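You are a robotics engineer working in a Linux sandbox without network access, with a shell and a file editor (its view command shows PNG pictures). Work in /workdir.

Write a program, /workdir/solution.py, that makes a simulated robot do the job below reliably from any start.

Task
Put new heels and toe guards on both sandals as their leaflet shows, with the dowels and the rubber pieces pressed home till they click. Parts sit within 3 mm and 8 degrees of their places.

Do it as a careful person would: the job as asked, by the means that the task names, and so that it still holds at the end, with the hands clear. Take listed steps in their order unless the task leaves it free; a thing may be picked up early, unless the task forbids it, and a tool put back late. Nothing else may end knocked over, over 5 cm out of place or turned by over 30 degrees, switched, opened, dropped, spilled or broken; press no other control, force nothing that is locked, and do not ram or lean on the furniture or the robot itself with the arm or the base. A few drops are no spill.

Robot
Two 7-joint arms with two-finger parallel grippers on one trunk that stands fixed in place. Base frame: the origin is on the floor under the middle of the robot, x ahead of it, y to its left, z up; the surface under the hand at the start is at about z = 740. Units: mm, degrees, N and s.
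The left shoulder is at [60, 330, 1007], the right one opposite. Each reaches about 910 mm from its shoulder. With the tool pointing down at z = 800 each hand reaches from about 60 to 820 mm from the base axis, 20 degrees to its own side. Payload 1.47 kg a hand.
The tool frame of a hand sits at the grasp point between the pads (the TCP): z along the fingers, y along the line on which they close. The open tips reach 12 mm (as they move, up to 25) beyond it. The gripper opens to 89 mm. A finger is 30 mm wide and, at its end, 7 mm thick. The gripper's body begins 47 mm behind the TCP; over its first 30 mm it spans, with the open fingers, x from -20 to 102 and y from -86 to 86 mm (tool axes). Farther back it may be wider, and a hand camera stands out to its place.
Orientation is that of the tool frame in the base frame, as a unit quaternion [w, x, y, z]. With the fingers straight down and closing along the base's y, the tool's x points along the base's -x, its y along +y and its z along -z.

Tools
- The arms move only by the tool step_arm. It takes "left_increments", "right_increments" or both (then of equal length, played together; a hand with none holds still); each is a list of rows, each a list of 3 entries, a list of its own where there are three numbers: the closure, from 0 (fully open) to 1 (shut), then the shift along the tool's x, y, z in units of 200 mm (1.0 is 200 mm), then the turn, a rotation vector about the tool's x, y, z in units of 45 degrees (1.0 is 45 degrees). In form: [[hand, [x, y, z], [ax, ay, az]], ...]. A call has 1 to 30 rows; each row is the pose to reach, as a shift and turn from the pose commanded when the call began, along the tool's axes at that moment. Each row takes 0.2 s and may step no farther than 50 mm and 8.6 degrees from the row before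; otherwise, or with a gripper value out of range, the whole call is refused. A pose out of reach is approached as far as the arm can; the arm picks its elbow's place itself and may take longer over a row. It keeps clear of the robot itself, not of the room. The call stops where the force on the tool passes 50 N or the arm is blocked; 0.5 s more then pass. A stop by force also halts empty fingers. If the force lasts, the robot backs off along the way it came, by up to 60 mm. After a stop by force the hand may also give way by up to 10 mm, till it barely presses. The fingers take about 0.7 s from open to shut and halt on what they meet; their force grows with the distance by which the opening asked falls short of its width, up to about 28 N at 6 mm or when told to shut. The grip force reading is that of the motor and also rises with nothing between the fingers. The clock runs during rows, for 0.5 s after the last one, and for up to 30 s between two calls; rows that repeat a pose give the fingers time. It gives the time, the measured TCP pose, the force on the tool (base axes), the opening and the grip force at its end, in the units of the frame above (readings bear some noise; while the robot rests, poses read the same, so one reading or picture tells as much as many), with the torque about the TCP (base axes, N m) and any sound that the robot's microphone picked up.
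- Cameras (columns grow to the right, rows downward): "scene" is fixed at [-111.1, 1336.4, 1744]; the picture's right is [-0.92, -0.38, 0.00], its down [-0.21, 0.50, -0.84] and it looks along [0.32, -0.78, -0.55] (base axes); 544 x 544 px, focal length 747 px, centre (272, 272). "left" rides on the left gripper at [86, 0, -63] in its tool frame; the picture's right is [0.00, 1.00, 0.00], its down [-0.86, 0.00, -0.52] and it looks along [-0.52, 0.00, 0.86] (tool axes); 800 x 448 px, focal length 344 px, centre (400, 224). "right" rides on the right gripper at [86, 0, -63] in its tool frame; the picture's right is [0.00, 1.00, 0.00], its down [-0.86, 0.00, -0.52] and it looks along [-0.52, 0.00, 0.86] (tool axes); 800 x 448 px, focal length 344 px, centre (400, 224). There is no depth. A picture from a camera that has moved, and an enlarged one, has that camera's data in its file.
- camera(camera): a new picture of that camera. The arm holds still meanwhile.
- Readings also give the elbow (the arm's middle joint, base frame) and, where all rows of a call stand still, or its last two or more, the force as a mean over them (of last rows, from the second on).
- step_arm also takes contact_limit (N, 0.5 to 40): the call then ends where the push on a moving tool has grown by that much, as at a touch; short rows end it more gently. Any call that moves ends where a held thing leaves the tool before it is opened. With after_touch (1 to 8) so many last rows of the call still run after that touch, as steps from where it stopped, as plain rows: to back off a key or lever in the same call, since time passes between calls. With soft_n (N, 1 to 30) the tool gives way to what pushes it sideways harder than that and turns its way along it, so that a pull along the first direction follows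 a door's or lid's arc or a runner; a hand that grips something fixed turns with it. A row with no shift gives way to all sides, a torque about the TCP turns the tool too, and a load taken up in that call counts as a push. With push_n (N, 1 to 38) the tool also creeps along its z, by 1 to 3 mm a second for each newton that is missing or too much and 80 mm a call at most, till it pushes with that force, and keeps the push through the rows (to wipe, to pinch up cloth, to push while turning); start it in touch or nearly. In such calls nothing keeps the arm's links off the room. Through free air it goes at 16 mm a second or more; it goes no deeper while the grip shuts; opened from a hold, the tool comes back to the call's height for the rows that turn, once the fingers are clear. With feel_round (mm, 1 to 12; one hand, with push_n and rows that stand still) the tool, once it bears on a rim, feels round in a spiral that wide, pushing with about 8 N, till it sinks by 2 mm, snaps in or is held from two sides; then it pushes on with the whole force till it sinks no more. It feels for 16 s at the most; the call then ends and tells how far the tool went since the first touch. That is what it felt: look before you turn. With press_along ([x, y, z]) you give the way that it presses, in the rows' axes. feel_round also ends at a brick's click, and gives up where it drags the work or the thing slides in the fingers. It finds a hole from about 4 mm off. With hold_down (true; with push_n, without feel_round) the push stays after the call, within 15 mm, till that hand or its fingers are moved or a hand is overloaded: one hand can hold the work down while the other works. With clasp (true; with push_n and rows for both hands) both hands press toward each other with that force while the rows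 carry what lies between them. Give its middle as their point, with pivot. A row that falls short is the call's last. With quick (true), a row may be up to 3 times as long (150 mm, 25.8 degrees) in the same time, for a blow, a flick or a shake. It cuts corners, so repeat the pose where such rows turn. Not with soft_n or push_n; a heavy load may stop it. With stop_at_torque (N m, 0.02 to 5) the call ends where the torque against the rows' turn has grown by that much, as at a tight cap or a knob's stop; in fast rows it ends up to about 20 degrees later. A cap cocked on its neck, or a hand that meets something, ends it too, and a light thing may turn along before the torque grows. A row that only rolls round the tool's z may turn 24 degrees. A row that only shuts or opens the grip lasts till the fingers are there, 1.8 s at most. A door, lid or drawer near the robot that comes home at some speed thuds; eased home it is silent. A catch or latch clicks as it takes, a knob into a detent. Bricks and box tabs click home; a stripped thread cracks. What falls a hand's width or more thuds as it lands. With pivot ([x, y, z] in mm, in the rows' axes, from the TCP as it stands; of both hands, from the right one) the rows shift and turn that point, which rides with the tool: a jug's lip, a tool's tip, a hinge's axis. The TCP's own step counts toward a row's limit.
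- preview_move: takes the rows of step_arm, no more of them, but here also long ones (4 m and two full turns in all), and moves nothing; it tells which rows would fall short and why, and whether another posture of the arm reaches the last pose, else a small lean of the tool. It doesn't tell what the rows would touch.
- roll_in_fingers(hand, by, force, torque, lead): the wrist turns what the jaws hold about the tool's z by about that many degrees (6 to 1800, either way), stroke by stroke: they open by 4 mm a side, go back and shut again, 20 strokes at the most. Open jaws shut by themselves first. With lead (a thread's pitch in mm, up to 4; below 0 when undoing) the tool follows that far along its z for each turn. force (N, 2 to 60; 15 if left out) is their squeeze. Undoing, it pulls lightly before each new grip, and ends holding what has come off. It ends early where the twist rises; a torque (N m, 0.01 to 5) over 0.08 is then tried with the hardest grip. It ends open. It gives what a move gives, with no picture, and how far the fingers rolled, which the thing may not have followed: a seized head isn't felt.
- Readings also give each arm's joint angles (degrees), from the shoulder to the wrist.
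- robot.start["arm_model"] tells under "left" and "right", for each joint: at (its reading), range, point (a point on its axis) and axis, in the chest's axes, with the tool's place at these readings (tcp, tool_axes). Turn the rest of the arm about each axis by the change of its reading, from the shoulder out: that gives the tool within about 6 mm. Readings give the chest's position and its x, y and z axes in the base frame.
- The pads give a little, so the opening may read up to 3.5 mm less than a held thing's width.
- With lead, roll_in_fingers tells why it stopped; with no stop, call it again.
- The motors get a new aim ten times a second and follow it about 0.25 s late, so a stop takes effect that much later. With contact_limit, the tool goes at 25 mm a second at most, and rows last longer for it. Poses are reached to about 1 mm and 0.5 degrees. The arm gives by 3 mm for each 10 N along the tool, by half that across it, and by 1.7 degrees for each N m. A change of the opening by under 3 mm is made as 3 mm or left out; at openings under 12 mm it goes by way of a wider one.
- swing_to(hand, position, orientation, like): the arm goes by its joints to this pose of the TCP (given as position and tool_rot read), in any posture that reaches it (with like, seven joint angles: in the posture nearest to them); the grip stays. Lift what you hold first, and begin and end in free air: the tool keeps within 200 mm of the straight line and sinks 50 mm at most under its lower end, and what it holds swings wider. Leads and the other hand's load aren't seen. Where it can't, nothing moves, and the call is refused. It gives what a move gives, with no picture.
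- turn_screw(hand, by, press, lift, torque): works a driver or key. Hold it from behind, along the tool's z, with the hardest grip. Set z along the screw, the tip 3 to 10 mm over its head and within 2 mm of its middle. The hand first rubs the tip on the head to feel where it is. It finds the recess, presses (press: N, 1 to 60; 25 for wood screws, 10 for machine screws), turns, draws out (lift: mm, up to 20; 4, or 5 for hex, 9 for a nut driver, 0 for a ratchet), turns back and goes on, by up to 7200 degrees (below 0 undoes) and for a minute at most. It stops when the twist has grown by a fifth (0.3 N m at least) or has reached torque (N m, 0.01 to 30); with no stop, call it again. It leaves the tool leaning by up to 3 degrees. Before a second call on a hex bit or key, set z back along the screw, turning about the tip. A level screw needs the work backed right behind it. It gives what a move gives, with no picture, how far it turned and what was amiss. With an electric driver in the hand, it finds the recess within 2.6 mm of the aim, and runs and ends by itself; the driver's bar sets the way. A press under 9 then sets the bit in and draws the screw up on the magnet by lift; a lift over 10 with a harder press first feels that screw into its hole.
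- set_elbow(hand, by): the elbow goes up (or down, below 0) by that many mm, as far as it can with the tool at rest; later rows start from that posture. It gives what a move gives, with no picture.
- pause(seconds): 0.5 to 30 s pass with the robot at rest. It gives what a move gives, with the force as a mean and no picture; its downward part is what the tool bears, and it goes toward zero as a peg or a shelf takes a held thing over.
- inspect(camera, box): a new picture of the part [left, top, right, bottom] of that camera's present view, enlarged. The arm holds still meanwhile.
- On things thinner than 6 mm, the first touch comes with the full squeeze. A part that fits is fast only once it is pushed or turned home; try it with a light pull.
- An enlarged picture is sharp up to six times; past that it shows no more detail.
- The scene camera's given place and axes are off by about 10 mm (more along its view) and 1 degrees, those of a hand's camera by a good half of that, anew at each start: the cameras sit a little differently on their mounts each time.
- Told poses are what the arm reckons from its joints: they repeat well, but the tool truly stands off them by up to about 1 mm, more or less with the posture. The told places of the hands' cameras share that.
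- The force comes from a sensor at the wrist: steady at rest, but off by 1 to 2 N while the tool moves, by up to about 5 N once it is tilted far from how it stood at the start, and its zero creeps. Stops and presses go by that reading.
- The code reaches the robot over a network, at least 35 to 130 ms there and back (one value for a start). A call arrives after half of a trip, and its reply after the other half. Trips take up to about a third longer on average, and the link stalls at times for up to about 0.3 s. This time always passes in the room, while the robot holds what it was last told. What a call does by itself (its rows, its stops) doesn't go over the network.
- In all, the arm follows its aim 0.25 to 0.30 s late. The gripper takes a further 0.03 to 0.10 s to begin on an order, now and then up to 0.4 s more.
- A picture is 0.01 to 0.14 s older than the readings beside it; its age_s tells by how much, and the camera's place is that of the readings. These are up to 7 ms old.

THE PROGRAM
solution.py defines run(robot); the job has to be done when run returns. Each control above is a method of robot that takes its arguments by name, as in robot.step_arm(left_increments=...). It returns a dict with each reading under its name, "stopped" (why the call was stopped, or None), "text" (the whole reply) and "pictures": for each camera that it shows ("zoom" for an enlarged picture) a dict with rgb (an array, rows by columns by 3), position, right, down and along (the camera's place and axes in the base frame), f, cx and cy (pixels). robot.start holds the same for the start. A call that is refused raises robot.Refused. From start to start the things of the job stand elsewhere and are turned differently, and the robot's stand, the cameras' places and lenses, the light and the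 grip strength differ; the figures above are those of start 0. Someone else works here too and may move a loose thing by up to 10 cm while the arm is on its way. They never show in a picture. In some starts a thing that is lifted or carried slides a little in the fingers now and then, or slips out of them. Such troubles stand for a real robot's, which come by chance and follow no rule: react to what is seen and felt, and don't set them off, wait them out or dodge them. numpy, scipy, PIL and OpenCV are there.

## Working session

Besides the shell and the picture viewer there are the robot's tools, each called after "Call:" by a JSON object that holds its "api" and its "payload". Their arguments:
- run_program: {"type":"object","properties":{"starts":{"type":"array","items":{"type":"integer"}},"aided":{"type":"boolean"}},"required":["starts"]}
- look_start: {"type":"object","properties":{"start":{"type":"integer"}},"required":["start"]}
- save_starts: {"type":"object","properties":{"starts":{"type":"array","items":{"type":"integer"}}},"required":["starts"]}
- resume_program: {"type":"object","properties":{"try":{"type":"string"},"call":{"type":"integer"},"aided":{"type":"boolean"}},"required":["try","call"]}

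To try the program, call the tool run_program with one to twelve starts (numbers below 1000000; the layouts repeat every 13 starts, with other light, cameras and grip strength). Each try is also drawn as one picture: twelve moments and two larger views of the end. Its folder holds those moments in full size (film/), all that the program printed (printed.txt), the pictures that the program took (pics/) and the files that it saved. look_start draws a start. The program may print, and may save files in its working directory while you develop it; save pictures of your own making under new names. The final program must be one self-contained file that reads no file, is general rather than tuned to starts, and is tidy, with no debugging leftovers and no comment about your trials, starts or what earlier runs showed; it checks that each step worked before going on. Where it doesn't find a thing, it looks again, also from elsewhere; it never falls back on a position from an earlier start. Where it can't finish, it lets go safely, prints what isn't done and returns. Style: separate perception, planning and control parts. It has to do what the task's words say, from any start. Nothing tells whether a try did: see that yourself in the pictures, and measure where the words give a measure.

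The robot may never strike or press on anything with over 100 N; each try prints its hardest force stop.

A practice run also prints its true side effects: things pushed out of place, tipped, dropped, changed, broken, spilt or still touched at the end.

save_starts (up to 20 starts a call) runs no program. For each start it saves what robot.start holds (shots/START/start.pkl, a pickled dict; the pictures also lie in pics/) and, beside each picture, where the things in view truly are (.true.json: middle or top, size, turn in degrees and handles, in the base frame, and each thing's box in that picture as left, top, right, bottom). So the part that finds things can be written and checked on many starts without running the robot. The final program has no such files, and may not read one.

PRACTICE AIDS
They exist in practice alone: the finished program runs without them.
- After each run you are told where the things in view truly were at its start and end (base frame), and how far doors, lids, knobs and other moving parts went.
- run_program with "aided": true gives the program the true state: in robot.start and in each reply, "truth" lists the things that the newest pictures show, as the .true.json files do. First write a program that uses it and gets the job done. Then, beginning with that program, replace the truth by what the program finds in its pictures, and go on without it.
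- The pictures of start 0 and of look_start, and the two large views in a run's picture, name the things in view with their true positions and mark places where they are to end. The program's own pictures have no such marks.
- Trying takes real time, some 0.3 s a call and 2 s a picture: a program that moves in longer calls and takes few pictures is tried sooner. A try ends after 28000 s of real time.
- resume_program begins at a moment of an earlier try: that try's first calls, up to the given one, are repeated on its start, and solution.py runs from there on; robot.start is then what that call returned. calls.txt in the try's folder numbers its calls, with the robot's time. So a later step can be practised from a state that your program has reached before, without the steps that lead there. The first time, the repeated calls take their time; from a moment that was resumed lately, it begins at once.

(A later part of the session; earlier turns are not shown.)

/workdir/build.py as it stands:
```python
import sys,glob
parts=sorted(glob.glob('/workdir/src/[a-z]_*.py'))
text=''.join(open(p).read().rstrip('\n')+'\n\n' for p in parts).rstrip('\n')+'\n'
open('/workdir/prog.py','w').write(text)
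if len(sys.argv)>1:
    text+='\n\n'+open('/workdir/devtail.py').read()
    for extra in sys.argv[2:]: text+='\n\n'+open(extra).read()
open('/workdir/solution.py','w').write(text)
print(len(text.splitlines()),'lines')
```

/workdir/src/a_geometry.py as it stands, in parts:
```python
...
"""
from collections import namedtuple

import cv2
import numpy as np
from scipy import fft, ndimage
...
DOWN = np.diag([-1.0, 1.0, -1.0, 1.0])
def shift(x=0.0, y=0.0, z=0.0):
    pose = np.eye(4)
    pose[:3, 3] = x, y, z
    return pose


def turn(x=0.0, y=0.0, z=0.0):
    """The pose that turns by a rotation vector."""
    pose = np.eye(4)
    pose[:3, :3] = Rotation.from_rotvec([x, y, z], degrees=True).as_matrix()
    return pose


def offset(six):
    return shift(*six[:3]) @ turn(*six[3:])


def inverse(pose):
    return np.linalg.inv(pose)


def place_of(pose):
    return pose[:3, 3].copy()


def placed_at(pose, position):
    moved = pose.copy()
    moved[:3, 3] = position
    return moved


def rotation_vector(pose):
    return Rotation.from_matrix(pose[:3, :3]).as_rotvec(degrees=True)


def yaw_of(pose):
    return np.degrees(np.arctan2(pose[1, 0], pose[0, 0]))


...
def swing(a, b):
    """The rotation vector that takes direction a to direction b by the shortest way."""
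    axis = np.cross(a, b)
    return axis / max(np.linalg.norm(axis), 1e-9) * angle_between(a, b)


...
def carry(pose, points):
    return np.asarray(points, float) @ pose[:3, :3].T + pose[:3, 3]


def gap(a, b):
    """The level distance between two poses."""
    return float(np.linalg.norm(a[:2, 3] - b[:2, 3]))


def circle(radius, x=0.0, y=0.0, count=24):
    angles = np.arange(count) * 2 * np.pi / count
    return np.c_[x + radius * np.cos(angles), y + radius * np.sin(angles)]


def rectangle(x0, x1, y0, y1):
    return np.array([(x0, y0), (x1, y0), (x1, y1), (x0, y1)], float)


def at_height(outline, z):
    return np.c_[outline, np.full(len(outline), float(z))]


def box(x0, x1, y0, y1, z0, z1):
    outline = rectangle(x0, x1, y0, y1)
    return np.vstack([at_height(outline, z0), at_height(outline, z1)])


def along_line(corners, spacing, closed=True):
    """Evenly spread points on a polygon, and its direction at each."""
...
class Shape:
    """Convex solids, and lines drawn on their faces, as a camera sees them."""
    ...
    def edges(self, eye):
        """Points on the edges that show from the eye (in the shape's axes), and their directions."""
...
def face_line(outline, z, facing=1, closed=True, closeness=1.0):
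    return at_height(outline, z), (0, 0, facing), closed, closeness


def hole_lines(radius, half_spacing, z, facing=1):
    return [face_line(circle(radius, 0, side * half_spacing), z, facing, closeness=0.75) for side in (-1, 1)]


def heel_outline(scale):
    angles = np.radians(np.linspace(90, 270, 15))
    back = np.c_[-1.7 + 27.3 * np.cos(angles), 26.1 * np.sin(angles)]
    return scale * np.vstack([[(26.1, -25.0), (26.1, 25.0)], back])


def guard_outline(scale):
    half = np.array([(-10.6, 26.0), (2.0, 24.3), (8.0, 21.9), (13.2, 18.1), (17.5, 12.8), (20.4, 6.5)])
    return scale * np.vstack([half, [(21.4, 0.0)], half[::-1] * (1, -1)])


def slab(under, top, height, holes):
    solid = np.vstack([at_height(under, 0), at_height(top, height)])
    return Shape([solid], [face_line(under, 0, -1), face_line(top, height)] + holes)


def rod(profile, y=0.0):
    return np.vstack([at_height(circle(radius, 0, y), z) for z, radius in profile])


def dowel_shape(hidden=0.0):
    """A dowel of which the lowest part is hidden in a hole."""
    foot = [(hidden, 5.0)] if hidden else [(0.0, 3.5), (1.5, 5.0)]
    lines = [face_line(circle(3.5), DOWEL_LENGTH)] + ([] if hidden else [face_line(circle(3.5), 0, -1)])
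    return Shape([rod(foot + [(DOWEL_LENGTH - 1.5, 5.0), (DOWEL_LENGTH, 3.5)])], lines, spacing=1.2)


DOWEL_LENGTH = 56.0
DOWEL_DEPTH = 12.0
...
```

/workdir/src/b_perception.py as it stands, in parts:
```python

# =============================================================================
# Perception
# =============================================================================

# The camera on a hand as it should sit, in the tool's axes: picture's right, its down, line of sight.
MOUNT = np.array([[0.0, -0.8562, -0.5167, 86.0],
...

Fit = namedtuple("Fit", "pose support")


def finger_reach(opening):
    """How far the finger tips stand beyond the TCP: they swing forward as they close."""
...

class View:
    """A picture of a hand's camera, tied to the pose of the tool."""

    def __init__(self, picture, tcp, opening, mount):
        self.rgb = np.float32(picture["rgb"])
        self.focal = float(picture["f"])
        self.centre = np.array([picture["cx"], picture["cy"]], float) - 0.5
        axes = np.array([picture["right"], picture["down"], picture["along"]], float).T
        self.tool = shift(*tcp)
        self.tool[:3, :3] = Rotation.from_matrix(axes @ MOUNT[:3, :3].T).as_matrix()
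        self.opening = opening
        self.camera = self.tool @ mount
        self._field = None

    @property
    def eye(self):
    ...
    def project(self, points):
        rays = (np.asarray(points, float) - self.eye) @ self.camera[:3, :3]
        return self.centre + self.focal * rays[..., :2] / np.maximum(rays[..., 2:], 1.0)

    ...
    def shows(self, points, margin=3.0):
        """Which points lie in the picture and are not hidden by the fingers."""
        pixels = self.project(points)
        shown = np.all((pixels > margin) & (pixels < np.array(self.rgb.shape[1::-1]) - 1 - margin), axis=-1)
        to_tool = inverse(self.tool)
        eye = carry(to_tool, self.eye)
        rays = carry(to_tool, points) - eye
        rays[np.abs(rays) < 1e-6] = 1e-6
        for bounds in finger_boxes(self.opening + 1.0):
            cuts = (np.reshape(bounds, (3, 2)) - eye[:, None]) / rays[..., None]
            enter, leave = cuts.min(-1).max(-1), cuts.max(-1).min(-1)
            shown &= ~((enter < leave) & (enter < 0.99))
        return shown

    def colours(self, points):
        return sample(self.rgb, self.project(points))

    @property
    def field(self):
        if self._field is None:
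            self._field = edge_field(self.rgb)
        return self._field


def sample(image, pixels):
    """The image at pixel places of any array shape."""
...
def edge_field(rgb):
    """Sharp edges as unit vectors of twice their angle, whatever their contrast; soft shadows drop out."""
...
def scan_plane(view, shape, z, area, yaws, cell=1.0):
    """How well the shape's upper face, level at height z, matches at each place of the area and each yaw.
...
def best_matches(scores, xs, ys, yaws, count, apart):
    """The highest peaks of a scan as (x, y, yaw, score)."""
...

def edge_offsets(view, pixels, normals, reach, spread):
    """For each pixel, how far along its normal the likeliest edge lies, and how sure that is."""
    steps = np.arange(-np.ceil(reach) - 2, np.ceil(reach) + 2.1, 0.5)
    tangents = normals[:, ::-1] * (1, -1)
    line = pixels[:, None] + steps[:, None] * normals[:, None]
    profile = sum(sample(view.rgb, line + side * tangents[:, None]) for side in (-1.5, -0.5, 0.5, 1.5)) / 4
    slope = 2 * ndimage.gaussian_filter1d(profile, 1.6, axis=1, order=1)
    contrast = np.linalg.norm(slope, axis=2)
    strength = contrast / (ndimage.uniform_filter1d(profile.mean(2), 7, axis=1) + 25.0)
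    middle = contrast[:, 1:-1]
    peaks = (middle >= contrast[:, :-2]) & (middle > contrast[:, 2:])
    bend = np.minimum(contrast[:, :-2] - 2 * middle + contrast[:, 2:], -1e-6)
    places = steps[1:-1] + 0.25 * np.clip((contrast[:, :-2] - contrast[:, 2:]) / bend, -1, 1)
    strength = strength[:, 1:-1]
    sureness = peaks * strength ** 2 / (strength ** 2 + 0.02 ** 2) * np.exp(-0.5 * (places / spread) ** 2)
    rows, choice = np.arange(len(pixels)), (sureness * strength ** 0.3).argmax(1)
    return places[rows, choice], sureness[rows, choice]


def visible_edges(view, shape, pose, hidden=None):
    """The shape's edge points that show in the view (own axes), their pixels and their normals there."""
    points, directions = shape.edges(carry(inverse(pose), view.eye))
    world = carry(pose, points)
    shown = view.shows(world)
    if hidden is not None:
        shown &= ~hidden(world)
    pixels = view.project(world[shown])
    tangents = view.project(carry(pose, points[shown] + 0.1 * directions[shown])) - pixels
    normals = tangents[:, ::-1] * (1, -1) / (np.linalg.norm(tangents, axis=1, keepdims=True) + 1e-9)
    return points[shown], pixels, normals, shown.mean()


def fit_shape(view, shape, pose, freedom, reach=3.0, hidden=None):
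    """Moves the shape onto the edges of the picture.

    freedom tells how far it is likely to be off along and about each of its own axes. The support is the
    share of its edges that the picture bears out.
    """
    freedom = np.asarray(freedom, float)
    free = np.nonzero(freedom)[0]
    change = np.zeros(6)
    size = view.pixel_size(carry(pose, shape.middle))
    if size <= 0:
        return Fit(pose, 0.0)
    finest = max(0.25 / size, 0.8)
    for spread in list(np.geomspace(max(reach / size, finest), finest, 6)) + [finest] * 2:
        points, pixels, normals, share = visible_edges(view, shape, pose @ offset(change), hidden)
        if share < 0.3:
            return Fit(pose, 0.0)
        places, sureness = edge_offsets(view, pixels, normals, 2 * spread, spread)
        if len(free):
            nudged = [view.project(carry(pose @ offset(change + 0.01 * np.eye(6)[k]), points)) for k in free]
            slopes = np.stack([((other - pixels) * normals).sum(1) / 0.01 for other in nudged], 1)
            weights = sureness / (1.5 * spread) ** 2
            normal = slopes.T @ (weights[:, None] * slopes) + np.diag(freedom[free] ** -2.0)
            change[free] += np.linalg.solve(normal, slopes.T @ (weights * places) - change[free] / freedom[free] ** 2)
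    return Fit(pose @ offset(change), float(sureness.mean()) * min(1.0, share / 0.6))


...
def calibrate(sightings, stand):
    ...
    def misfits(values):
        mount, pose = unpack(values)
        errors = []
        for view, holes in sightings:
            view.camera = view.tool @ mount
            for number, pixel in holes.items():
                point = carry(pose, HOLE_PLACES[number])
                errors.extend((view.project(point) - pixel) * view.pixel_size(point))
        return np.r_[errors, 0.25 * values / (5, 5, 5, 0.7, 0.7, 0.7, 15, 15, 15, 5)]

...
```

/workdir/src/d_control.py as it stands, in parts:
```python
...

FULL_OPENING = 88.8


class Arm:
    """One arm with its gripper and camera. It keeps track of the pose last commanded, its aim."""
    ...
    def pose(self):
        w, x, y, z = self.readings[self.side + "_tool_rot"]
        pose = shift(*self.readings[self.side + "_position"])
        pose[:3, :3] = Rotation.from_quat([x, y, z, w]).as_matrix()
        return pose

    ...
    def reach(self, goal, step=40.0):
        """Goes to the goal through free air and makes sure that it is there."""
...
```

View /workdir/pics/s.png

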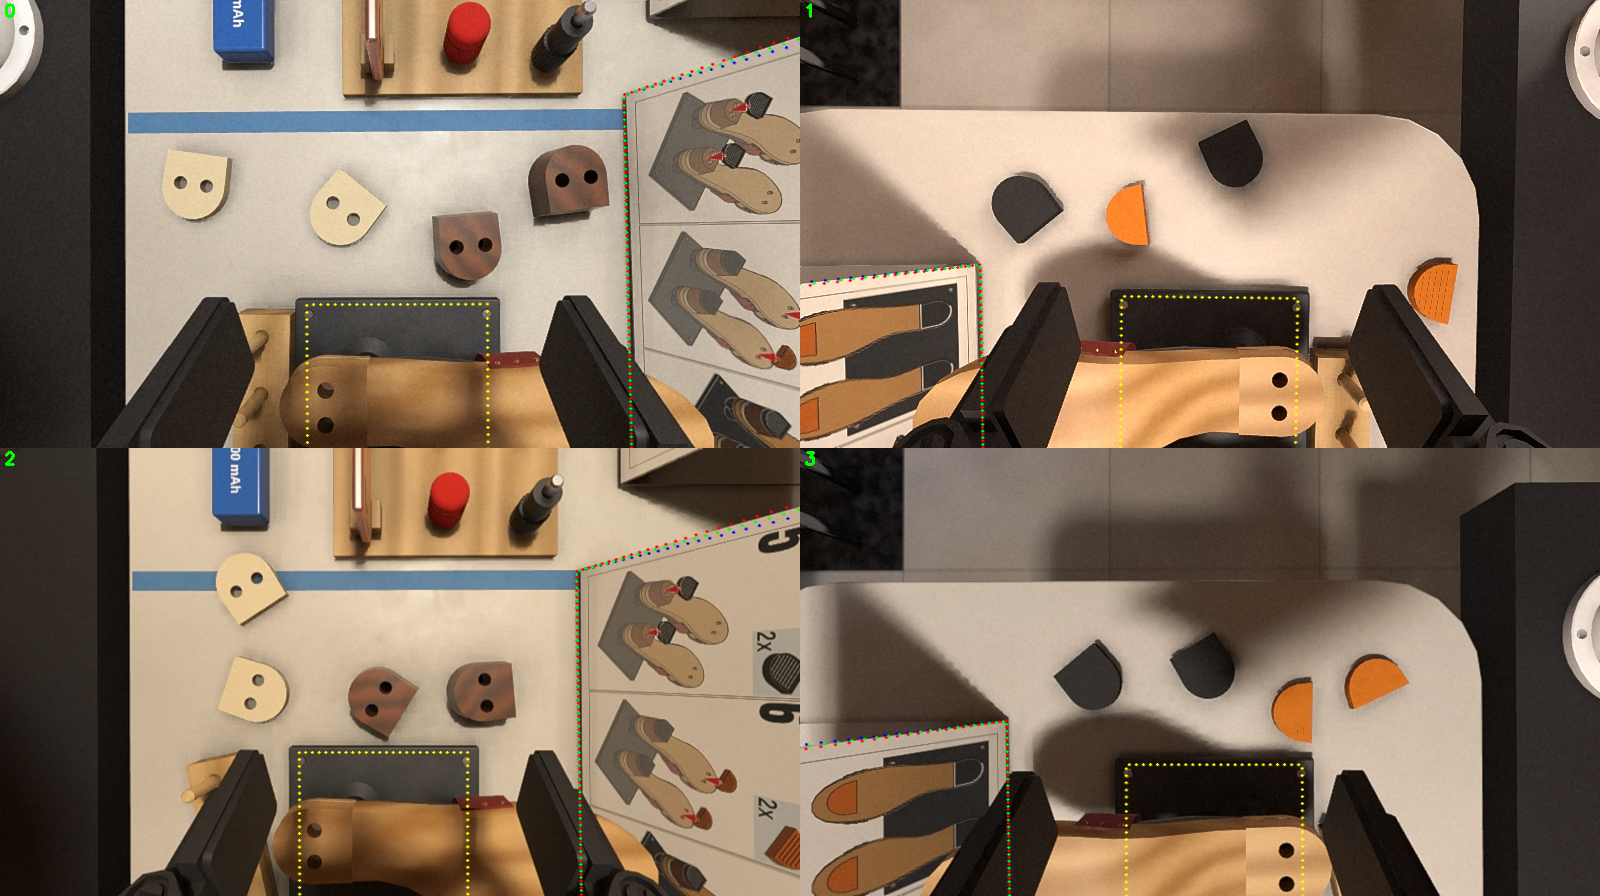

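```bash
cd /workdir && python3 - <<'EOF'
t=open('src/a_geometry.py').read()
t=t.replace("from collections import namedtuple\n","from collections import namedtuple\nfrom functools import lru_cache\nfrom itertools import product\n")
a=t.index("# =============================================================================\n# The things of the job")
t=t[:a]+'''def prism(outline, bottom, top):
    return np.vstack([at_height(outline, bottom), np.c_[outline, np.broadcast_to(top, len(outline))]])


def skin(corners, spacing):
    """Points spread over the surface of a convex body."""
    points = []
    for a, b, c in corners[ConvexHull(corners).simplices]:
        n = int(max(np.linalg.norm(b - a), np.linalg.norm(c - a), np.linalg.norm(c - b)) / spacing) + 1
        points += [a + (i * (b - a) + j * (c - a)) / n for i in range(n + 1) for j in range(n + 1 - i)]
    points = np.array(points)
    return points[np.unique(np.floor(points / (0.6 * spacing)), axis=0, return_index=True)[1]]


class Solid:
    """A convex body that the hand has to keep clear of and that the camera cannot see through."""

    def __init__(self, corners):
        planes = np.unique(ConvexHull(corners).equations.round(5), axis=0)
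        self.normals, self.offsets = planes[:, :3], planes[:, 3]
        self.low, self.high = corners.min(0), corners.max(0)

    def distance(self, points, horizon=20.0):
        """How near the nearest of the points comes; below 0 if it is inside."""
        near = points[np.all((points > self.low - horizon) & (points < self.high + horizon), axis=1)]
        return float((near @ self.normals.T + self.offsets).max(1).min(initial=horizon))

    def hides(self, eye, points):
        rates = (points - eye) @ self.normals.T
        cuts = -(self.normals @ eye + self.offsets) / np.where(rates == 0, 1e-9, rates)
        return np.where(rates < 0, cuts, 0).max(-1) < np.where(rates >= 0, cuts, 0.99).min(-1).clip(max=0.99)


# =============================================================================
# The hand, in the tool's axes
# =============================================================================

FULL_OPENING = 88.8
FINGER_HALF_WIDTH = 15.0
CAMERA_TILT = 31.1
# The camera as it should sit: the picture's right, its down, the line of sight, the place.
MOUNT = np.array([[0.0, -0.8562, -0.5167, 86.0],
                  [1.0, 0.0, 0.0, 0.0],
                  [0.0, -0.5167, 0.8562, -63.0],
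                  [0.0, 0.0, 0.0, 1.0]])


def finger_reach(opening):
    """How far the finger tips stand beyond the TCP: they swing forward as they close."""
    return -30.0 + np.sqrt(55.0 ** 2 - (opening / 2 - 8.9) ** 2)


def finger_boxes(opening):
    """The fingers as boxes (x0, x1, y0, y1, z0, z1)."""
    inner, tip = opening / 2, finger_reach(opening)
    boxes = [(-15, 15, inner, inner + 7, tip - 42, tip), (-12, 12, inner + 5, inner + 14, tip - 55, tip - 8)]
    return boxes + [(x0, x1, -y1, -y0, z0, z1) for x0, x1, y0, y1, z0, z1 in boxes]


@lru_cache(maxsize=None)
def hand_points(opening):
    """Points on the surface of the whole hand."""
    inner, tip = opening / 2, finger_reach(opening)
    link = np.vstack([box(-10, 10, inner + 5, inner + 22, tip - 50, tip - 38),
                      box(-8, 8, 20, min(inner + 52, 87), -75, -56)])
    body = np.vstack([box(-22, 22, -53, 53, -60, -47), box(-37, 37, -53, 53, -150, -140)])
    bodies = [link, link * (1, -1, 1), body, box(-58, -33, -16, 16, -125, -85), box(72, 113, -24, 24, -104, -64),
              box(30, 80, -10, 10, -135, -100), box(-52, 52, -52, 52, -300, -150)]
    return np.vstack([skin(box(*bounds), 4.0) for bounds in finger_boxes(opening)]
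                     + [skin(corners, 9.0) for corners in bodies])


'''+t[a:]
a=t.index("DOWEL_LENGTH = 56.0")
t=t[:a]+'''def sandal_solids(y):
    """A sandal on its last, filled out down to the table."""
    sections = [(28, 27, 0), (55, 27, 13), (80, 33, 30), (105, 42, 37), (135, 45, 37), (160, 41, 37), (185, 30, 37),
                (200, 19, 37), (209, 5, 37)]
    solids = [prism(heel_outline(1.05) + (0, y), -SEAT_HEIGHT, 0)]
    for stretch in (sections[0:2], sections[1:4], sections[3:]):
        rim = np.array([(x, y + side * half, z) for x, half, z in stretch for side in (1, -1)])
        solids.append(prism(rim[:, :2], -SEAT_HEIGHT, rim[:, 2]))
    return solids


TABLE_Z = 740.0
SEAT_HEIGHT = 75.0
SANDAL_Y = (60.0, -60.0)
HOLE_Y = 11.0
PIN_Y, PIN_LENGTH = 12.0, 6.0
DOWEL_LENGTH = 56.0
RACK_FLOOR = 5.0
RACK_SLOTS = (-67.5, -22.5, 22.5, 67.5)
STAND_SOLIDS = ([box(-40, 131, -116, 116, -SEAT_HEIGHT, 8 - SEAT_HEIGHT)]
                + [solid for y in SANDAL_Y for solid in sandal_solids(y)])

# tint: red over green, green over blue and brightness, as logarithms and against the table.
# grip: how high over the underside the finger tips hold it. site: its x and z on the stand.
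Kind = namedtuple("Kind", "name shape height tint grip site clicks")
DOWEL = Kind("dowel", dowel_shape(), DOWEL_LENGTH, (0.14, 0.27, -0.2), 37.0, (0.0, -12.0), True)
LIFT = Kind("heel lift", slab(heel_outline(1.01), heel_outline(1.0), 8.0, 5.5, HOLE_Y, True),
            8.0, (0.04, 0.12, 0.03), 1.5, (0.0, 0.0), False)
BLOCK = Kind("heel block", slab(heel_outline(1.0), heel_outline(0.895), 30.0, 5.5, HOLE_Y, True),
             30.0, (0.26, 0.13, -0.65), 11.0, (0.0, 8.0), False)
TIP = Kind("heel tip", slab(heel_outline(0.895), heel_outline(0.89), 10.0, 5.25, HOLE_Y, False),
           10.0, (0.0, -0.04, -1.25), 2.5, (0.0, 38.0), True)
GUARD = Kind("toe guard", slab(guard_outline(1.0), guard_outline(1.0), 10.0, 3.25, PIN_Y, False),
             10.0, (0.49, 0.93, -0.58), 2.5, (174.0, 37.0), True)
RACK = Kind("dowel block", Shape([box(-85, 85, -22, 22, 0, 22)], [face_line(rectangle(-85, 85, -22, 22), 22)]),
            22.0, DOWEL.tint, None, None, False)
FLAT_KINDS = (LIFT, BLOCK, TIP, GUARD)

HOLE = Shape(lines=[face_line(circle(5.25), 0)], spacing=0.8)
HOLE_PLACES = np.array([(0.0, y + side * HOLE_Y, 0.0) for y in SANDAL_Y for side in (1, -1)])
HOLES = Shape(lines=[face_line(circle(5.25, 0, y), 0) for _, y, _ in HOLE_PLACES], spacing=1.5)
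SEAT = Shape(lines=hole_lines(5.25, HOLE_Y, 0) + [face_line(heel_outline(1.015)[1:], 0, closed=False)])
PINS = Shape([rod([(0, 3.0), (PIN_LENGTH - 1, 3.0), (PIN_LENGTH, 2.0)], y) for y in (PIN_Y, -PIN_Y)],
             hole_lines(2.0, PIN_Y, PIN_LENGTH), spacing=0.8)
LEAFLET = Shape(lines=[(np.array([(141, 210, 265), (0, 210, 0), (0, -210, 0), (141, -210, 265)], float),
                        (-0.88, 0, 0.47), False, 1.0)], spacing=6.0)
LEAFLET_SOLID = np.array([(x, y, z) for x, z in ((-4, 0), (137, 268), (195, 0)) for y in (-214, 214)], float)


class Part:
    """A thing of the job and where it is believed to be."""

    def __init__(self, kind, pose):
        self.kind, self.pose = kind, pose

    @property
    def middle(self):
        return carry(self.pose, self.kind.shape.middle)

    @property
    def solid(self):
        return Solid(carry(self.pose, self.kind.shape.corners))
'''
t=t.replace('''def slab(under, top, height, holes):
    solid = np.vstack([at_height(under, 0), at_height(top, height)])
    return Shape([solid], [face_line(under, 0, -1), face_line(top, height)] + holes)
''','''def slab(under, top, height, hole_radius, hole_y, through):
    lines = [face_line(under, 0, -1), face_line(top, height)] + hole_lines(hole_radius, hole_y, 0, -1)
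    return Shape([np.vstack([at_height(under, 0), at_height(top, height)])],
                 lines + (hole_lines(hole_radius, hole_y, height) if through else []))
''')
t=t.replace("def dowel_shape(hidden=0.0):","@lru_cache(maxsize=None)\ndef dowel_shape(hidden=0.0):")
open('src/a_geometry.py','w').write(t)

t=open('src/b_perception.py').read()
a=t.index("# The camera on a hand"); b=t.index("class View")
t=t[:a]+'Fit = namedtuple("Fit", "pose support")\n\n\n'+t[b:]
t=t.replace("        self.camera = self.tool @ mount\n        self._field = None\n","        self.camera = self.tool @ mount\n        self.screens = []\n        self._field = None\n")
t=t.replace('''        """Which points lie in the picture and are not hidden by the fingers."""''','''        """Which points lie in the picture and are hidden neither by the fingers nor by the screens."""''')
t=t.replace('''            shown &= ~((enter < leave) & (enter < 0.99))
        return shown
''','''            shown &= ~((enter < leave) & (enter < 0.99))
        for solid in self.screens:
            shown[shown] = ~solid.hides(self.eye, points[shown])
        return shown

    def behind(self, screens):
        """The same view, with the knowledge that these solids may stand in the way."""
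        view = copy(self)
        view.screens = list(screens)
        return view
''')
t=t.replace("self._field = edge_field(self.rgb)","self._field = cv2.GaussianBlur(edge_field(self.rgb), (0, 0), 1.5)")
t=t.replace("def visible_edges(view, shape, pose, hidden=None):","def visible_edges(view, shape, pose):").replace('''    if hidden is not None:
        shown &= ~hidden(world)
''','').replace("reach=3.0, hidden=None):","reach=3.0):").replace("pose @ offset(change), hidden)","pose @ offset(change))")
t=t.replace("(5, 5, 5, 0.7, 0.7, 0.7, 15, 15, 15, 5)","(8, 8, 12, 0.8, 0.8, 0.8, 15, 15, 15, 5)")
t=t.replace("def edge_offsets(",'''def match_poses(view, shape, poses):
    """How well the shape's edges match at each of many poses, all of which show it from much the same side."""
    poses = np.array(poses)
    points, directions = shape.edges(carry(inverse(poses[len(poses) // 2]), view.eye))
    turns = poses[:, :3, :3].transpose(0, 2, 1)
    world = points @ turns + poses[:, None, :3, 3]
    pixels = view.project(world)
    dx, dy = np.moveaxis(view.project(world + 0.1 * directions @ turns) - pixels, -1, 0)
    field = sample(view.field, pixels)
    agreement = (field[..., 0] * (dy * dy - dx * dx) - field[..., 1] * 2 * dx * dy) / (dx * dx + dy * dy + 1e-12)
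    return (agreement * view.shows(world)).mean(1)


def edge_offsets(''')
t+='''

def find_leaflet(views, stand):
    """The middle of the foot of the leaflet, which leans behind the stand."""
    poses = [stand @ shift(x, y, -SEAT_HEIGHT) @ turn(z=yaw)
             for x in range(210, 312, 4) for y in range(-120, 121, 4) for yaw in (-4, -2, 0, 2, 4)]
    return poses[int(np.argmax(sum(match_poses(view, LEAFLET, poses) for view in views)))]


def find_tape(view, stand):
    """The y, on the stand's axes, of the blue tape beyond which someone else works; None if there is none."""
    ys = np.arange(150.0, 400.0, 2.0)
    points = carry(stand, np.dstack([*np.meshgrid(np.arange(-150.0, 200.0, 10.0), ys), np.full((len(ys), 35), -SEAT_HEIGHT)]))
    colours = view.colours(points)
    blue = ((colours[..., 2] > 1.15 * colours[..., 0] + 10) & view.shows(points)).mean(1) > 0.5
    return float(np.median(ys[blue])) if blue.any() else None


def tint_of(view, kind, pose):
    """The colour of a part against what lies round it."""
    corners = kind.shape.corners
    rim = along_line(corners[corners[:, 2] == kind.height], 3.0)[0]
    inside = carry(pose, rim.mean(0) + 0.8 * (rim - rim.mean(0)))
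    middle = carry(pose, kind.shape.middle)
    around = at_height(circle(np.ptp(corners, axis=0).max() * 0.85, *middle[:2], 48), carry(pose, corners)[:, 2].min())
    inside, around = inside[view.shows(inside)], around[view.shows(around)]
    if min(len(inside), len(around)) < 5:
        return np.full(3, np.inf)
    red, green, blue = np.log((np.median(view.colours(inside), 0) + 8) / (np.median(view.colours(around), 0) + 8))
    return np.array([red - green, green - blue, (red + green + blue) / 3])


def has_colour(view, kind, pose):
    tint = tint_of(view, kind, pose)
    odds = {other.name: np.linalg.norm((tint - other.tint) / (0.1, 0.12, 0.45)) for other in FLAT_KINDS + (kind,)}
    return odds[kind.name] < 3.5 and odds[kind.name] == min(odds.values())


def best_fit(view, shape, poses, freedom, reach):
    return max((fit_shape(view, shape, pose, freedom, reach) for pose in poses), key=lambda fit: fit.support)


def refit_loose(view, kind, pose):
    """The fit of a part that lies on the table near the pose; shadows along its rim may mislead a single try."""
    starts = [shift(x, y) @ pose for x, y in ((0, 0), (2, 0), (-2, 0), (0, 2), (0, -2))]
    return best_fit(view, kind.shape, starts, (3, 3, 0, 0, 0, 5), reach=2.0)


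def find_loose(view, kind, table_z, area, screens):
    """Fits of the parts of this kind that lie right side up in the area, the best first."""
    yaws = np.arange(0.0, 180.0, 2.5) if kind is RACK else np.arange(0.0, 360.0, 7.5)
    scan = scan_plane(view, kind.shape, table_z + kind.height, area, yaws, cell=1.25)
    view = view.behind(screens)
    fits = []
    for x, y, yaw, _ in best_matches(*scan, yaws, 8, 12.0):
        fit = fit_shape(view, kind.shape, shift(x, y, table_z) @ turn(z=yaw), (3, 3, 0, 0, 0, 5), reach=2.5)
        if fit.support > 0.45 and has_colour(view, kind, fit.pose):
            fits.append(refit_loose(view, kind, fit.pose))
    fits = sorted((fit for fit in fits if fit.support > 0.7), key=lambda fit: -fit.support)
    return [fit for k, fit in enumerate(fits) if all(gap(fit.pose, other.pose) > 25 for other in fits[:k])]


def fit_standing_dowel(view, pose, hidden, leeway):
    """The fit of a dowel whose foot is hidden in a hole at the pose and whose top may lean by so many mm."""
    shape, lean = dowel_shape(hidden), np.degrees(leeway / DOWEL_LENGTH)
    poses = [pose @ turn(x, y) for x, y in product(np.linspace(-lean, lean, 9), repeat=2)]
    start = poses[int(match_poses(view, shape, poses).argmax())]
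    return fit_shape(view, shape, start, (0.5, 0.5, 0.5, 2, 2, 0), reach=1.0)


def find_dowels(view, rack):
    """The dowels that stand in the rack."""
    slots = [rack @ shift(x, 0, RACK_FLOOR) for x in RACK_SLOTS]
    return [fit_standing_dowel(view, slot, RACK.height - RACK_FLOOR, 3.0) for slot in slots]


def fit_held(view, kind, held):
    """The pose, in the tool's axes, of the part in the fingers."""
    fit = fit_shape(view, kind.shape, view.tool @ held, (2, 2, 0.5, 1, 1, 0 if kind is DOWEL else 3), reach=2.5)
    return Fit(inverse(view.tool) @ fit.pose, fit.support)
'''
open('src/b_perception.py','w').write(t)
t=open('src/a_geometry.py').read()
t=t.replace("from functools import","from copy import copy\nfrom functools import")
open('src/a_geometry.py','w').write(t)
t=open('src/d_control.py').read()
t=t.replace("FULL_OPENING = 88.8\n\n\n","")
open('src/d_control.py','w').write(t)
EOF
cat > src/c_planning.py <<'EOF'

# =============================================================================
# Planning
# =============================================================================

TRAVEL_HEIGHT = 200.0
LOOK_HEIGHT = 70.0

Grasp = namedtuple("Grasp", "held width cost")
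Plan = namedtuple("Plan", "arm held width opening target cost")


def tool_pose(position, yaw, pitch=0.0):
    """Fingers down; at yaw 0 the camera is on the robot's side. Pitch leans the hand toward its camera."""
    return shift(*position) @ turn(z=yaw) @ DOWN @ turn(y=-pitch)


def looking_down(position, yaw):
    """The tool's pose with its camera at the position, looking straight down."""
    return tool_pose(position, yaw, -CAMERA_TILT) @ shift(*-place_of(MOUNT))


def lean_and_yaw(tool):
    lean = swing([0, 0, -1], tool[:3, 2])
    return lean, yaw_of(inverse(turn(*lean)) @ tool @ DOWN)


def poses_agree(a, b, distance, angle):
    difference = inverse(a) @ b
    return np.linalg.norm(place_of(difference)) < distance and np.linalg.norm(rotation_vector(difference)) < angle


def raised_to(pose, z):
    return placed_at(pose, (*pose[:2, 3], max(z, pose[2, 3])))


class Reach:
    """Which poses of the tool an arm can take, from the lengths of its links."""

    def __init__(self, model, chest):
        points, tool_z = np.array(model["point"], float), np.array(model["tool_axes"], float)[2]
        hand = model["tcp"] - points[4]
        self.shoulder = points[0] + chest
        self.length = np.linalg.norm(points[3] - points[1]) + np.linalg.norm(points[4] - points[3])
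        self.hand_length = np.dot(hand, tool_z)
        self.wrist_offset = np.linalg.norm(np.cross(hand, tool_z))

    def bearing(self, tool):
        x, y = tool[:2, 3] - self.shoulder[:2]
        return np.degrees(np.arctan2(y, x))

    def roll(self, tool):
        """How far the wrist is rolled, from 0 to 360; it cannot pass through 0."""
        return (lean_and_yaw(tool)[1] - self.bearing(tool)) % 360.0

    def slack(self, tool):
        """By how many mm the arm could still stretch."""
        x, y, z = carry(inverse(tool), self.shoulder)
        return self.length - np.hypot(np.hypot(x, y) - self.wrist_offset, z + self.hand_length)

    def strain(self, *tools):
        """A cost for poses near the arm's limits; infinite beyond them."""
        slack = min(self.slack(tool) for tool in tools)
        roll = min(180.0 - abs(self.roll(tool) - 180.0) for tool in tools)
        return np.inf if slack < 6.0 or roll < 18.0 else 0.08 * max(30.0 - slack, 0.0) + 0.05 * max(35.0 - roll, 0.0)


class Bench:
    """What is known of the things on the table."""

    def __init__(self, stand):
        self.stand = stand
        self.leaflet = None
        self.tape = None
        self.loose = []
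        self.fitted = []

    @property
    def table_z(self):
        return self.stand[2, 3] - SEAT_HEIGHT

    @property
    def travel_z(self):
        return self.table_z + TRAVEL_HEIGHT

    def site(self, kind, y):
        return self.stand @ shift(kind.site[0], y, kind.site[1])

    def solids(self, but=None):
        bodies = [carry(self.stand, corners) for corners in STAND_SOLIDS]
        if self.leaflet is not None:
            bodies.append(carry(self.leaflet, LEAFLET_SOLID))
        if self.tape is not None:
            bodies.append(carry(self.stand, box(-140, 400, self.tape + 32, self.tape + 400, -SEAT_HEIGHT, 7)))
        return [Solid(body) for body in bodies] + [part.solid for part in self.loose + self.fitted if part is not but]

    def clearance(self, tool, opening, solids):
        """How near the hand comes to anything; it comes straight down, so nothing is nearer on its way."""
        points = carry(tool, hand_points(round(opening)))
        return -1.0 if points[:, 2].min() < self.table_z else min(solid.distance(points) for solid in solids)


def finger_pose(point, yaw, pitch, width):
    """The tool's pose with the fingers' lower edge over the point and their lowest corner at its height."""
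    aside = min(abs(pitch), 20.0) / 2
    rise = (FINGER_HALF_WIDTH - aside) * np.sin(np.radians(abs(pitch)))
    return shift(z=rise) @ tool_pose(point, yaw, pitch) @ shift(-aside * np.sign(pitch), 0, -finger_reach(width))


def grasps_of(part):
    """The ways to take the part, each with its pose in the tool's axes."""
    kind = part.kind
    if kind is DOWEL:
        for yaw, aside in product(range(0, 360, 15), (-4.0, 4.0)):
            tool = finger_pose((0, 0, kind.grip), yaw, 0.0, 10.0) @ shift(-aside)
            yield Grasp(inverse(tool), 10.0, 0.5 * (aside > 0))
        return
    size = np.ptp(kind.shape.corners, axis=0)
    for yaw, pitch in product((90, 270) if kind is GUARD else (90, 270, 0, 180), range(-30, 31, 5)):
        sideways = yaw in (0, 180)
        width = size[1] if sideways else size[0]
        tool = finger_pose((3.0 if sideways else kind.shape.middle[0], 0, kind.grip), yaw, pitch, width)
        yield Grasp(inverse(tool), width, 1.5 * sideways + 0.1 * abs(pitch))


def crowding(clearance):
    return np.inf if clearance < 2.5 else 0.4 * max(9.0 - clearance, 0.0)


def pick_options(bench, arms, part):
    """Plans, still without a target, for each way in which an arm can get hold of the part."""
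    solids = bench.solids(but=part)
    for grasp in grasps_of(part):
        tool = part.pose @ inverse(grasp.held)
        strains = [arm.reach.strain(tool, raised_to(tool, bench.travel_z))
                   + 0.01 * max(arm.sign * (bench.stand[1, 3] - part.middle[1]), 0.0) for arm in arms]
        if min(strains) == np.inf:
            continue
        cost, opening = min((crowding(bench.clearance(tool, grasp.width + play, solids)) + 0.25 * (16 - play),
                             grasp.width + play) for play in (16, 8))
        for arm, strain in zip(arms, strains):
            if cost + strain < np.inf:
                yield Plan(arm, grasp.held, grasp.width, opening, None, grasp.cost + cost + strain)


def placing_cost(bench, plan, target, solids):
    tool = target @ inverse(plan.held)
    strain = plan.arm.reach.strain(tool, raised_to(tool, bench.travel_z))
    if strain == np.inf:
        return strain
    return strain + (np.inf if bench.clearance(shift(z=6.0) @ tool, plan.width + 8, solids) < 2.5 else 0.0)


def plan_transfer(bench, arms, part, target):
    """The best plan to bring the part to the target in one grasp; None if there is none."""
    solids = bench.solids(but=part)
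    best = None
    for plan in sorted(pick_options(bench, arms, part), key=lambda option: option.cost):
        if best is not None and plan.cost >= best.cost:
            break
        targets = [target]
        if part.kind is DOWEL:
            facing = lean_and_yaw(target @ inverse(plan.held))[1] - yaw_of(target)
            targets = [target @ turn(z=yaw - facing) for yaw in (90, 270)]
        for spun in targets:
            cost = plan.cost + placing_cost(bench, plan, spun, solids)
            if cost < (np.inf if best is None else best.cost):
                best = plan._replace(target=spun, cost=cost)
    return best
EOF
python3 build.py && cat > t6.py <<'EOF'
from off import *
import json,time
ST={0:(380,-10),1:(480,-10),2:(480,-10),3:(380,-10),4:(380,40),5:(380,-10),6:(380,-110),7:(430,40),8:(380,-10),9:(380,-10),10:(530,-60),11:(380,40),12:(380,-10)}
K={k.name:k for k in (P.DOWEL,P.RACK)+P.FLAT_KINDS}
class A: pass
def make(st):
    s=pickle.load(open(f'shots/{st}/start.pkl','rb'))
    T={}
    for f in glob.glob(f'shots/{st}/pics/*.true.json'):
        for t in json.load(open(f))['things']: T[t['name'],tuple(t['centre'])]=t
    b=P.Bench(P.shift(*ST[st],815)); b.tape=255
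    b.leaflet=P.shift(ST[st][0]+240,ST[st][1]+70,740)
    for t in T.values():
        if t['name'] in K:
            k=K[t['name']]; b.loose.append(P.Part(k,P.shift(*t['centre'])@P.turn(z=t['yaw']+(90 if k in P.FLAT_KINDS else 0))@P.shift(*-k.shape.middle)))
        if t['name']=='sandal leaflet': b.leaflet=P.shift(*t['centre'][:2],740)@P.turn(z=t['yaw']+90)@P.shift(-96.5)
    arms=[]
    for side,sg in(('left',1),('right',-1)):
        a=A(); a.side=side; a.sign=sg; a.reach=P.Reach(s['arm_model'][side],s['chest position']); arms.append(a)
    return b,arms
if __name__=='__main__':
  for st in range(13):
    b,arms=make(st); out=[]; t0=time.time()
    for kind in (P.DOWEL,)+P.FLAT_KINDS:
        for y in (P.HOLE_PLACES[:,1] if kind is P.DOWEL else P.SANDAL_Y):
            site=b.site(kind,y)
            c=[(P.plan_transfer(b,arms,p,site),p) for p in b.loose if p.kind is kind]
            c=[x for x in c if x[0]]
            if not c: out.append(kind.name[-4:]+':NONE'); continue
            pl,p=min(c,key=lambda x:x[0].cost)
            lean,yaw=P.lean_and_yaw(pl.target@P.inverse(pl.held))
            out.append(f"{kind.name[-4:]}:{pl.arm.side[0]}{yaw%360:.0f}/{np.linalg.norm(lean):.0f}/{pl.opening-pl.width:.0f}={pl.cost:.1f}")
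            b.loose.remove(p); b.fitted.append(P.Part(kind,site))
    print(st,' '.join(out),round(time.time()-t0),flush=True)
  print(arms[0].reach.__dict__,len(P.hand_points(60)))
EOF
python3 t6.py
```

```text
979 lines
0 owel:l90/0/16=0.0 owel:l90/0/16=0.0 owel:l90/0/16=0.0 owel:r90/0/16=0.0 lift:l90/0/16=0.0 lift:l180/0/16=1.5 lock:l90/0/16=0.0 lock:l0/10/16=2.6  tip:r270/0/16=0.0  tip:r0/0/16=1.5 uard:r270/0/16=0.0 uard:r90/0/16=0.0 8
1 owel:l90/0/16=0.0 owel:l90/0/16=0.0 owel:r90/0/16=0.0 owel:r90/0/16=0.0 lift:l90/0/16=0.0 lift:NONE lock:l270/0/16=0.0 lock:l90/5/16=0.5  tip:r90/0/16=0.0  tip:r90/0/16=0.0 uard:r270/15/16=1.9 uard:r90/5/16=2.5 7
2 owel:l90/0/16=0.0 owel:l90/0/16=0.0 owel:l90/0/16=0.0 owel:r90/0/16=0.0 lift:l270/0/16=0.0 lift:l180/0/16=1.5 lock:l270/0/16=0.0 lock:l90/0/16=1.0  tip:r90/0/16=0.0  tip:r90/0/16=0.9 uard:r270/15/16=1.9 uard:r90/0/16=0.0 7
3 owel:l90/0/16=0.0 owel:l90/0/16=0.0 owel:r90/0/16=0.0 owel:r90/0/16=0.0 lift:l90/5/16=0.5 lift:l0/0/16=1.5 lock:l0/0/16=1.5 lock:l180/0/16=2.6  tip:r270/0/16=0.0  tip:r270/0/16=0.5 uard:r270/0/16=0.0 uard:r90/0/16=0.0 8
4 owel:l90/0/16=0.0 owel:l90/0/16=0.0 owel:r90/0/16=0.0 owel:r90/0/16=0.0 lift:l90/0/16=0.0 lift:l90/0/16=2.6 lock:l90/0/16=0.0 lock:l180/0/16=1.5  tip:r0/0/16=1.5  tip:r180/0/16=1.5 uard:r90/0/16=0.0 uard:NONE 7
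5 owel:l90/0/16=0.0 owel:l90/0/16=0.0 owel:r90/0/16=0.0 owel:r90/0/16=0.0 lift:l180/0/16=1.5 lift:l270/0/16=2.1 lock:l270/0/16=0.0 lock:l180/5/16=3.8  tip:r90/0/16=0.0  tip:r90/0/16=0.0 uard:r90/0/16=0.7 uard:r270/5/16=2.9 7
6 owel:l90/0/16=0.0 owel:l90/0/16=0.0 owel:l90/0/16=0.0 owel:r90/0/16=0.0 lift:l90/0/16=0.0 lift:NONE lock:l270/5/16=1.0 lock:l270/0/16=1.4  tip:r90/0/16=0.0  tip:r90/0/16=0.4 uard:r270/0/16=0.0 uard:r90/0/16=0.0 8
7 owel:l90/0/16=0.0 owel:l90/0/16=0.0 owel:r90/0/16=0.0 owel:r90/0/16=0.0 lift:l90/0/16=0.0 lift:l270/0/16=0.2 lock:l90/5/16=0.5 lock:l0/0/16=3.7  tip:r270/0/16=0.0  tip:r0/5/16=2.0 uard:r90/10/16=1.1 uard:r90/0/16=0.0 8
8 owel:l90/0/16=0.0 owel:l90/0/16=0.0 owel:r90/0/16=0.0 owel:r90/0/16=0.0 lift:l90/0/16=0.0 lift:l0/5/16=2.0 lock:l90/0/16=0.0 lock:l0/10/16=4.8  tip:r90/0/16=0.3  tip:NONE uard:r270/0/16=0.8 uard:r270/0/16=2.6 7
9 owel:l90/0/16=0.0 owel:l90/0/16=0.0 owel:r90/0/16=0.0 owel:r90/0/16=0.0 lift:l90/10/16=3.3 lift:l270/15/16=3.8 lock:l90/0/16=0.0 lock:l90/0/16=0.0  tip:r90/0/16=0.0  tip:r0/0/16=1.5 uard:r90/0/16=0.0 uard:r270/0/16=0.0 7
10 owel:l90/0/16=0.0 owel:l90/0/16=0.0 owel:r90/0/16=0.0 owel:r90/0/16=0.0 lift:l90/0/16=0.0 lift:NONE lock:l90/0/16=0.2 lock:l90/0/16=1.4  tip:r90/0/16=0.0  tip:NONE uard:r270/30/16=3.1 uard:r270/15/16=3.5 7
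11 owel:l90/0/16=0.0 owel:r90/0/16=0.0 owel:r90/0/16=0.0 owel:r90/0/16=0.0 lift:l90/0/16=0.0 lift:l90/10/16=1.5 lock:l90/5/16=0.8 lock:l180/0/16=2.1  tip:r90/0/16=0.0  tip:r270/0/16=0.0 uard:r270/0/16=0.0 uard:r90/0/16=0.0 7
12 owel:l90/0/16=0.0 owel:l90/0/16=0.0 owel:r90/0/16=0.0 owel:r90/0/16=0.0 lift:l90/0/16=0.0 lift:l0/10/16=2.6 lock:l90/0/16=0.0 lock:l90/0/16=0.0  tip:r90/0/16=0.0  tip:r270/5/16=0.5 uard:r90/0/16=0.0 uard:r90/0/16=0.0 8
{'shoulder': array([  60.1,  330.2, 1007. ]), 'length': np.float64(648.8482797121205), 'hand_length': np.float64(246.82370999999998), 'wrist_offset': np.float64(75.94798831159714)} 6376
```

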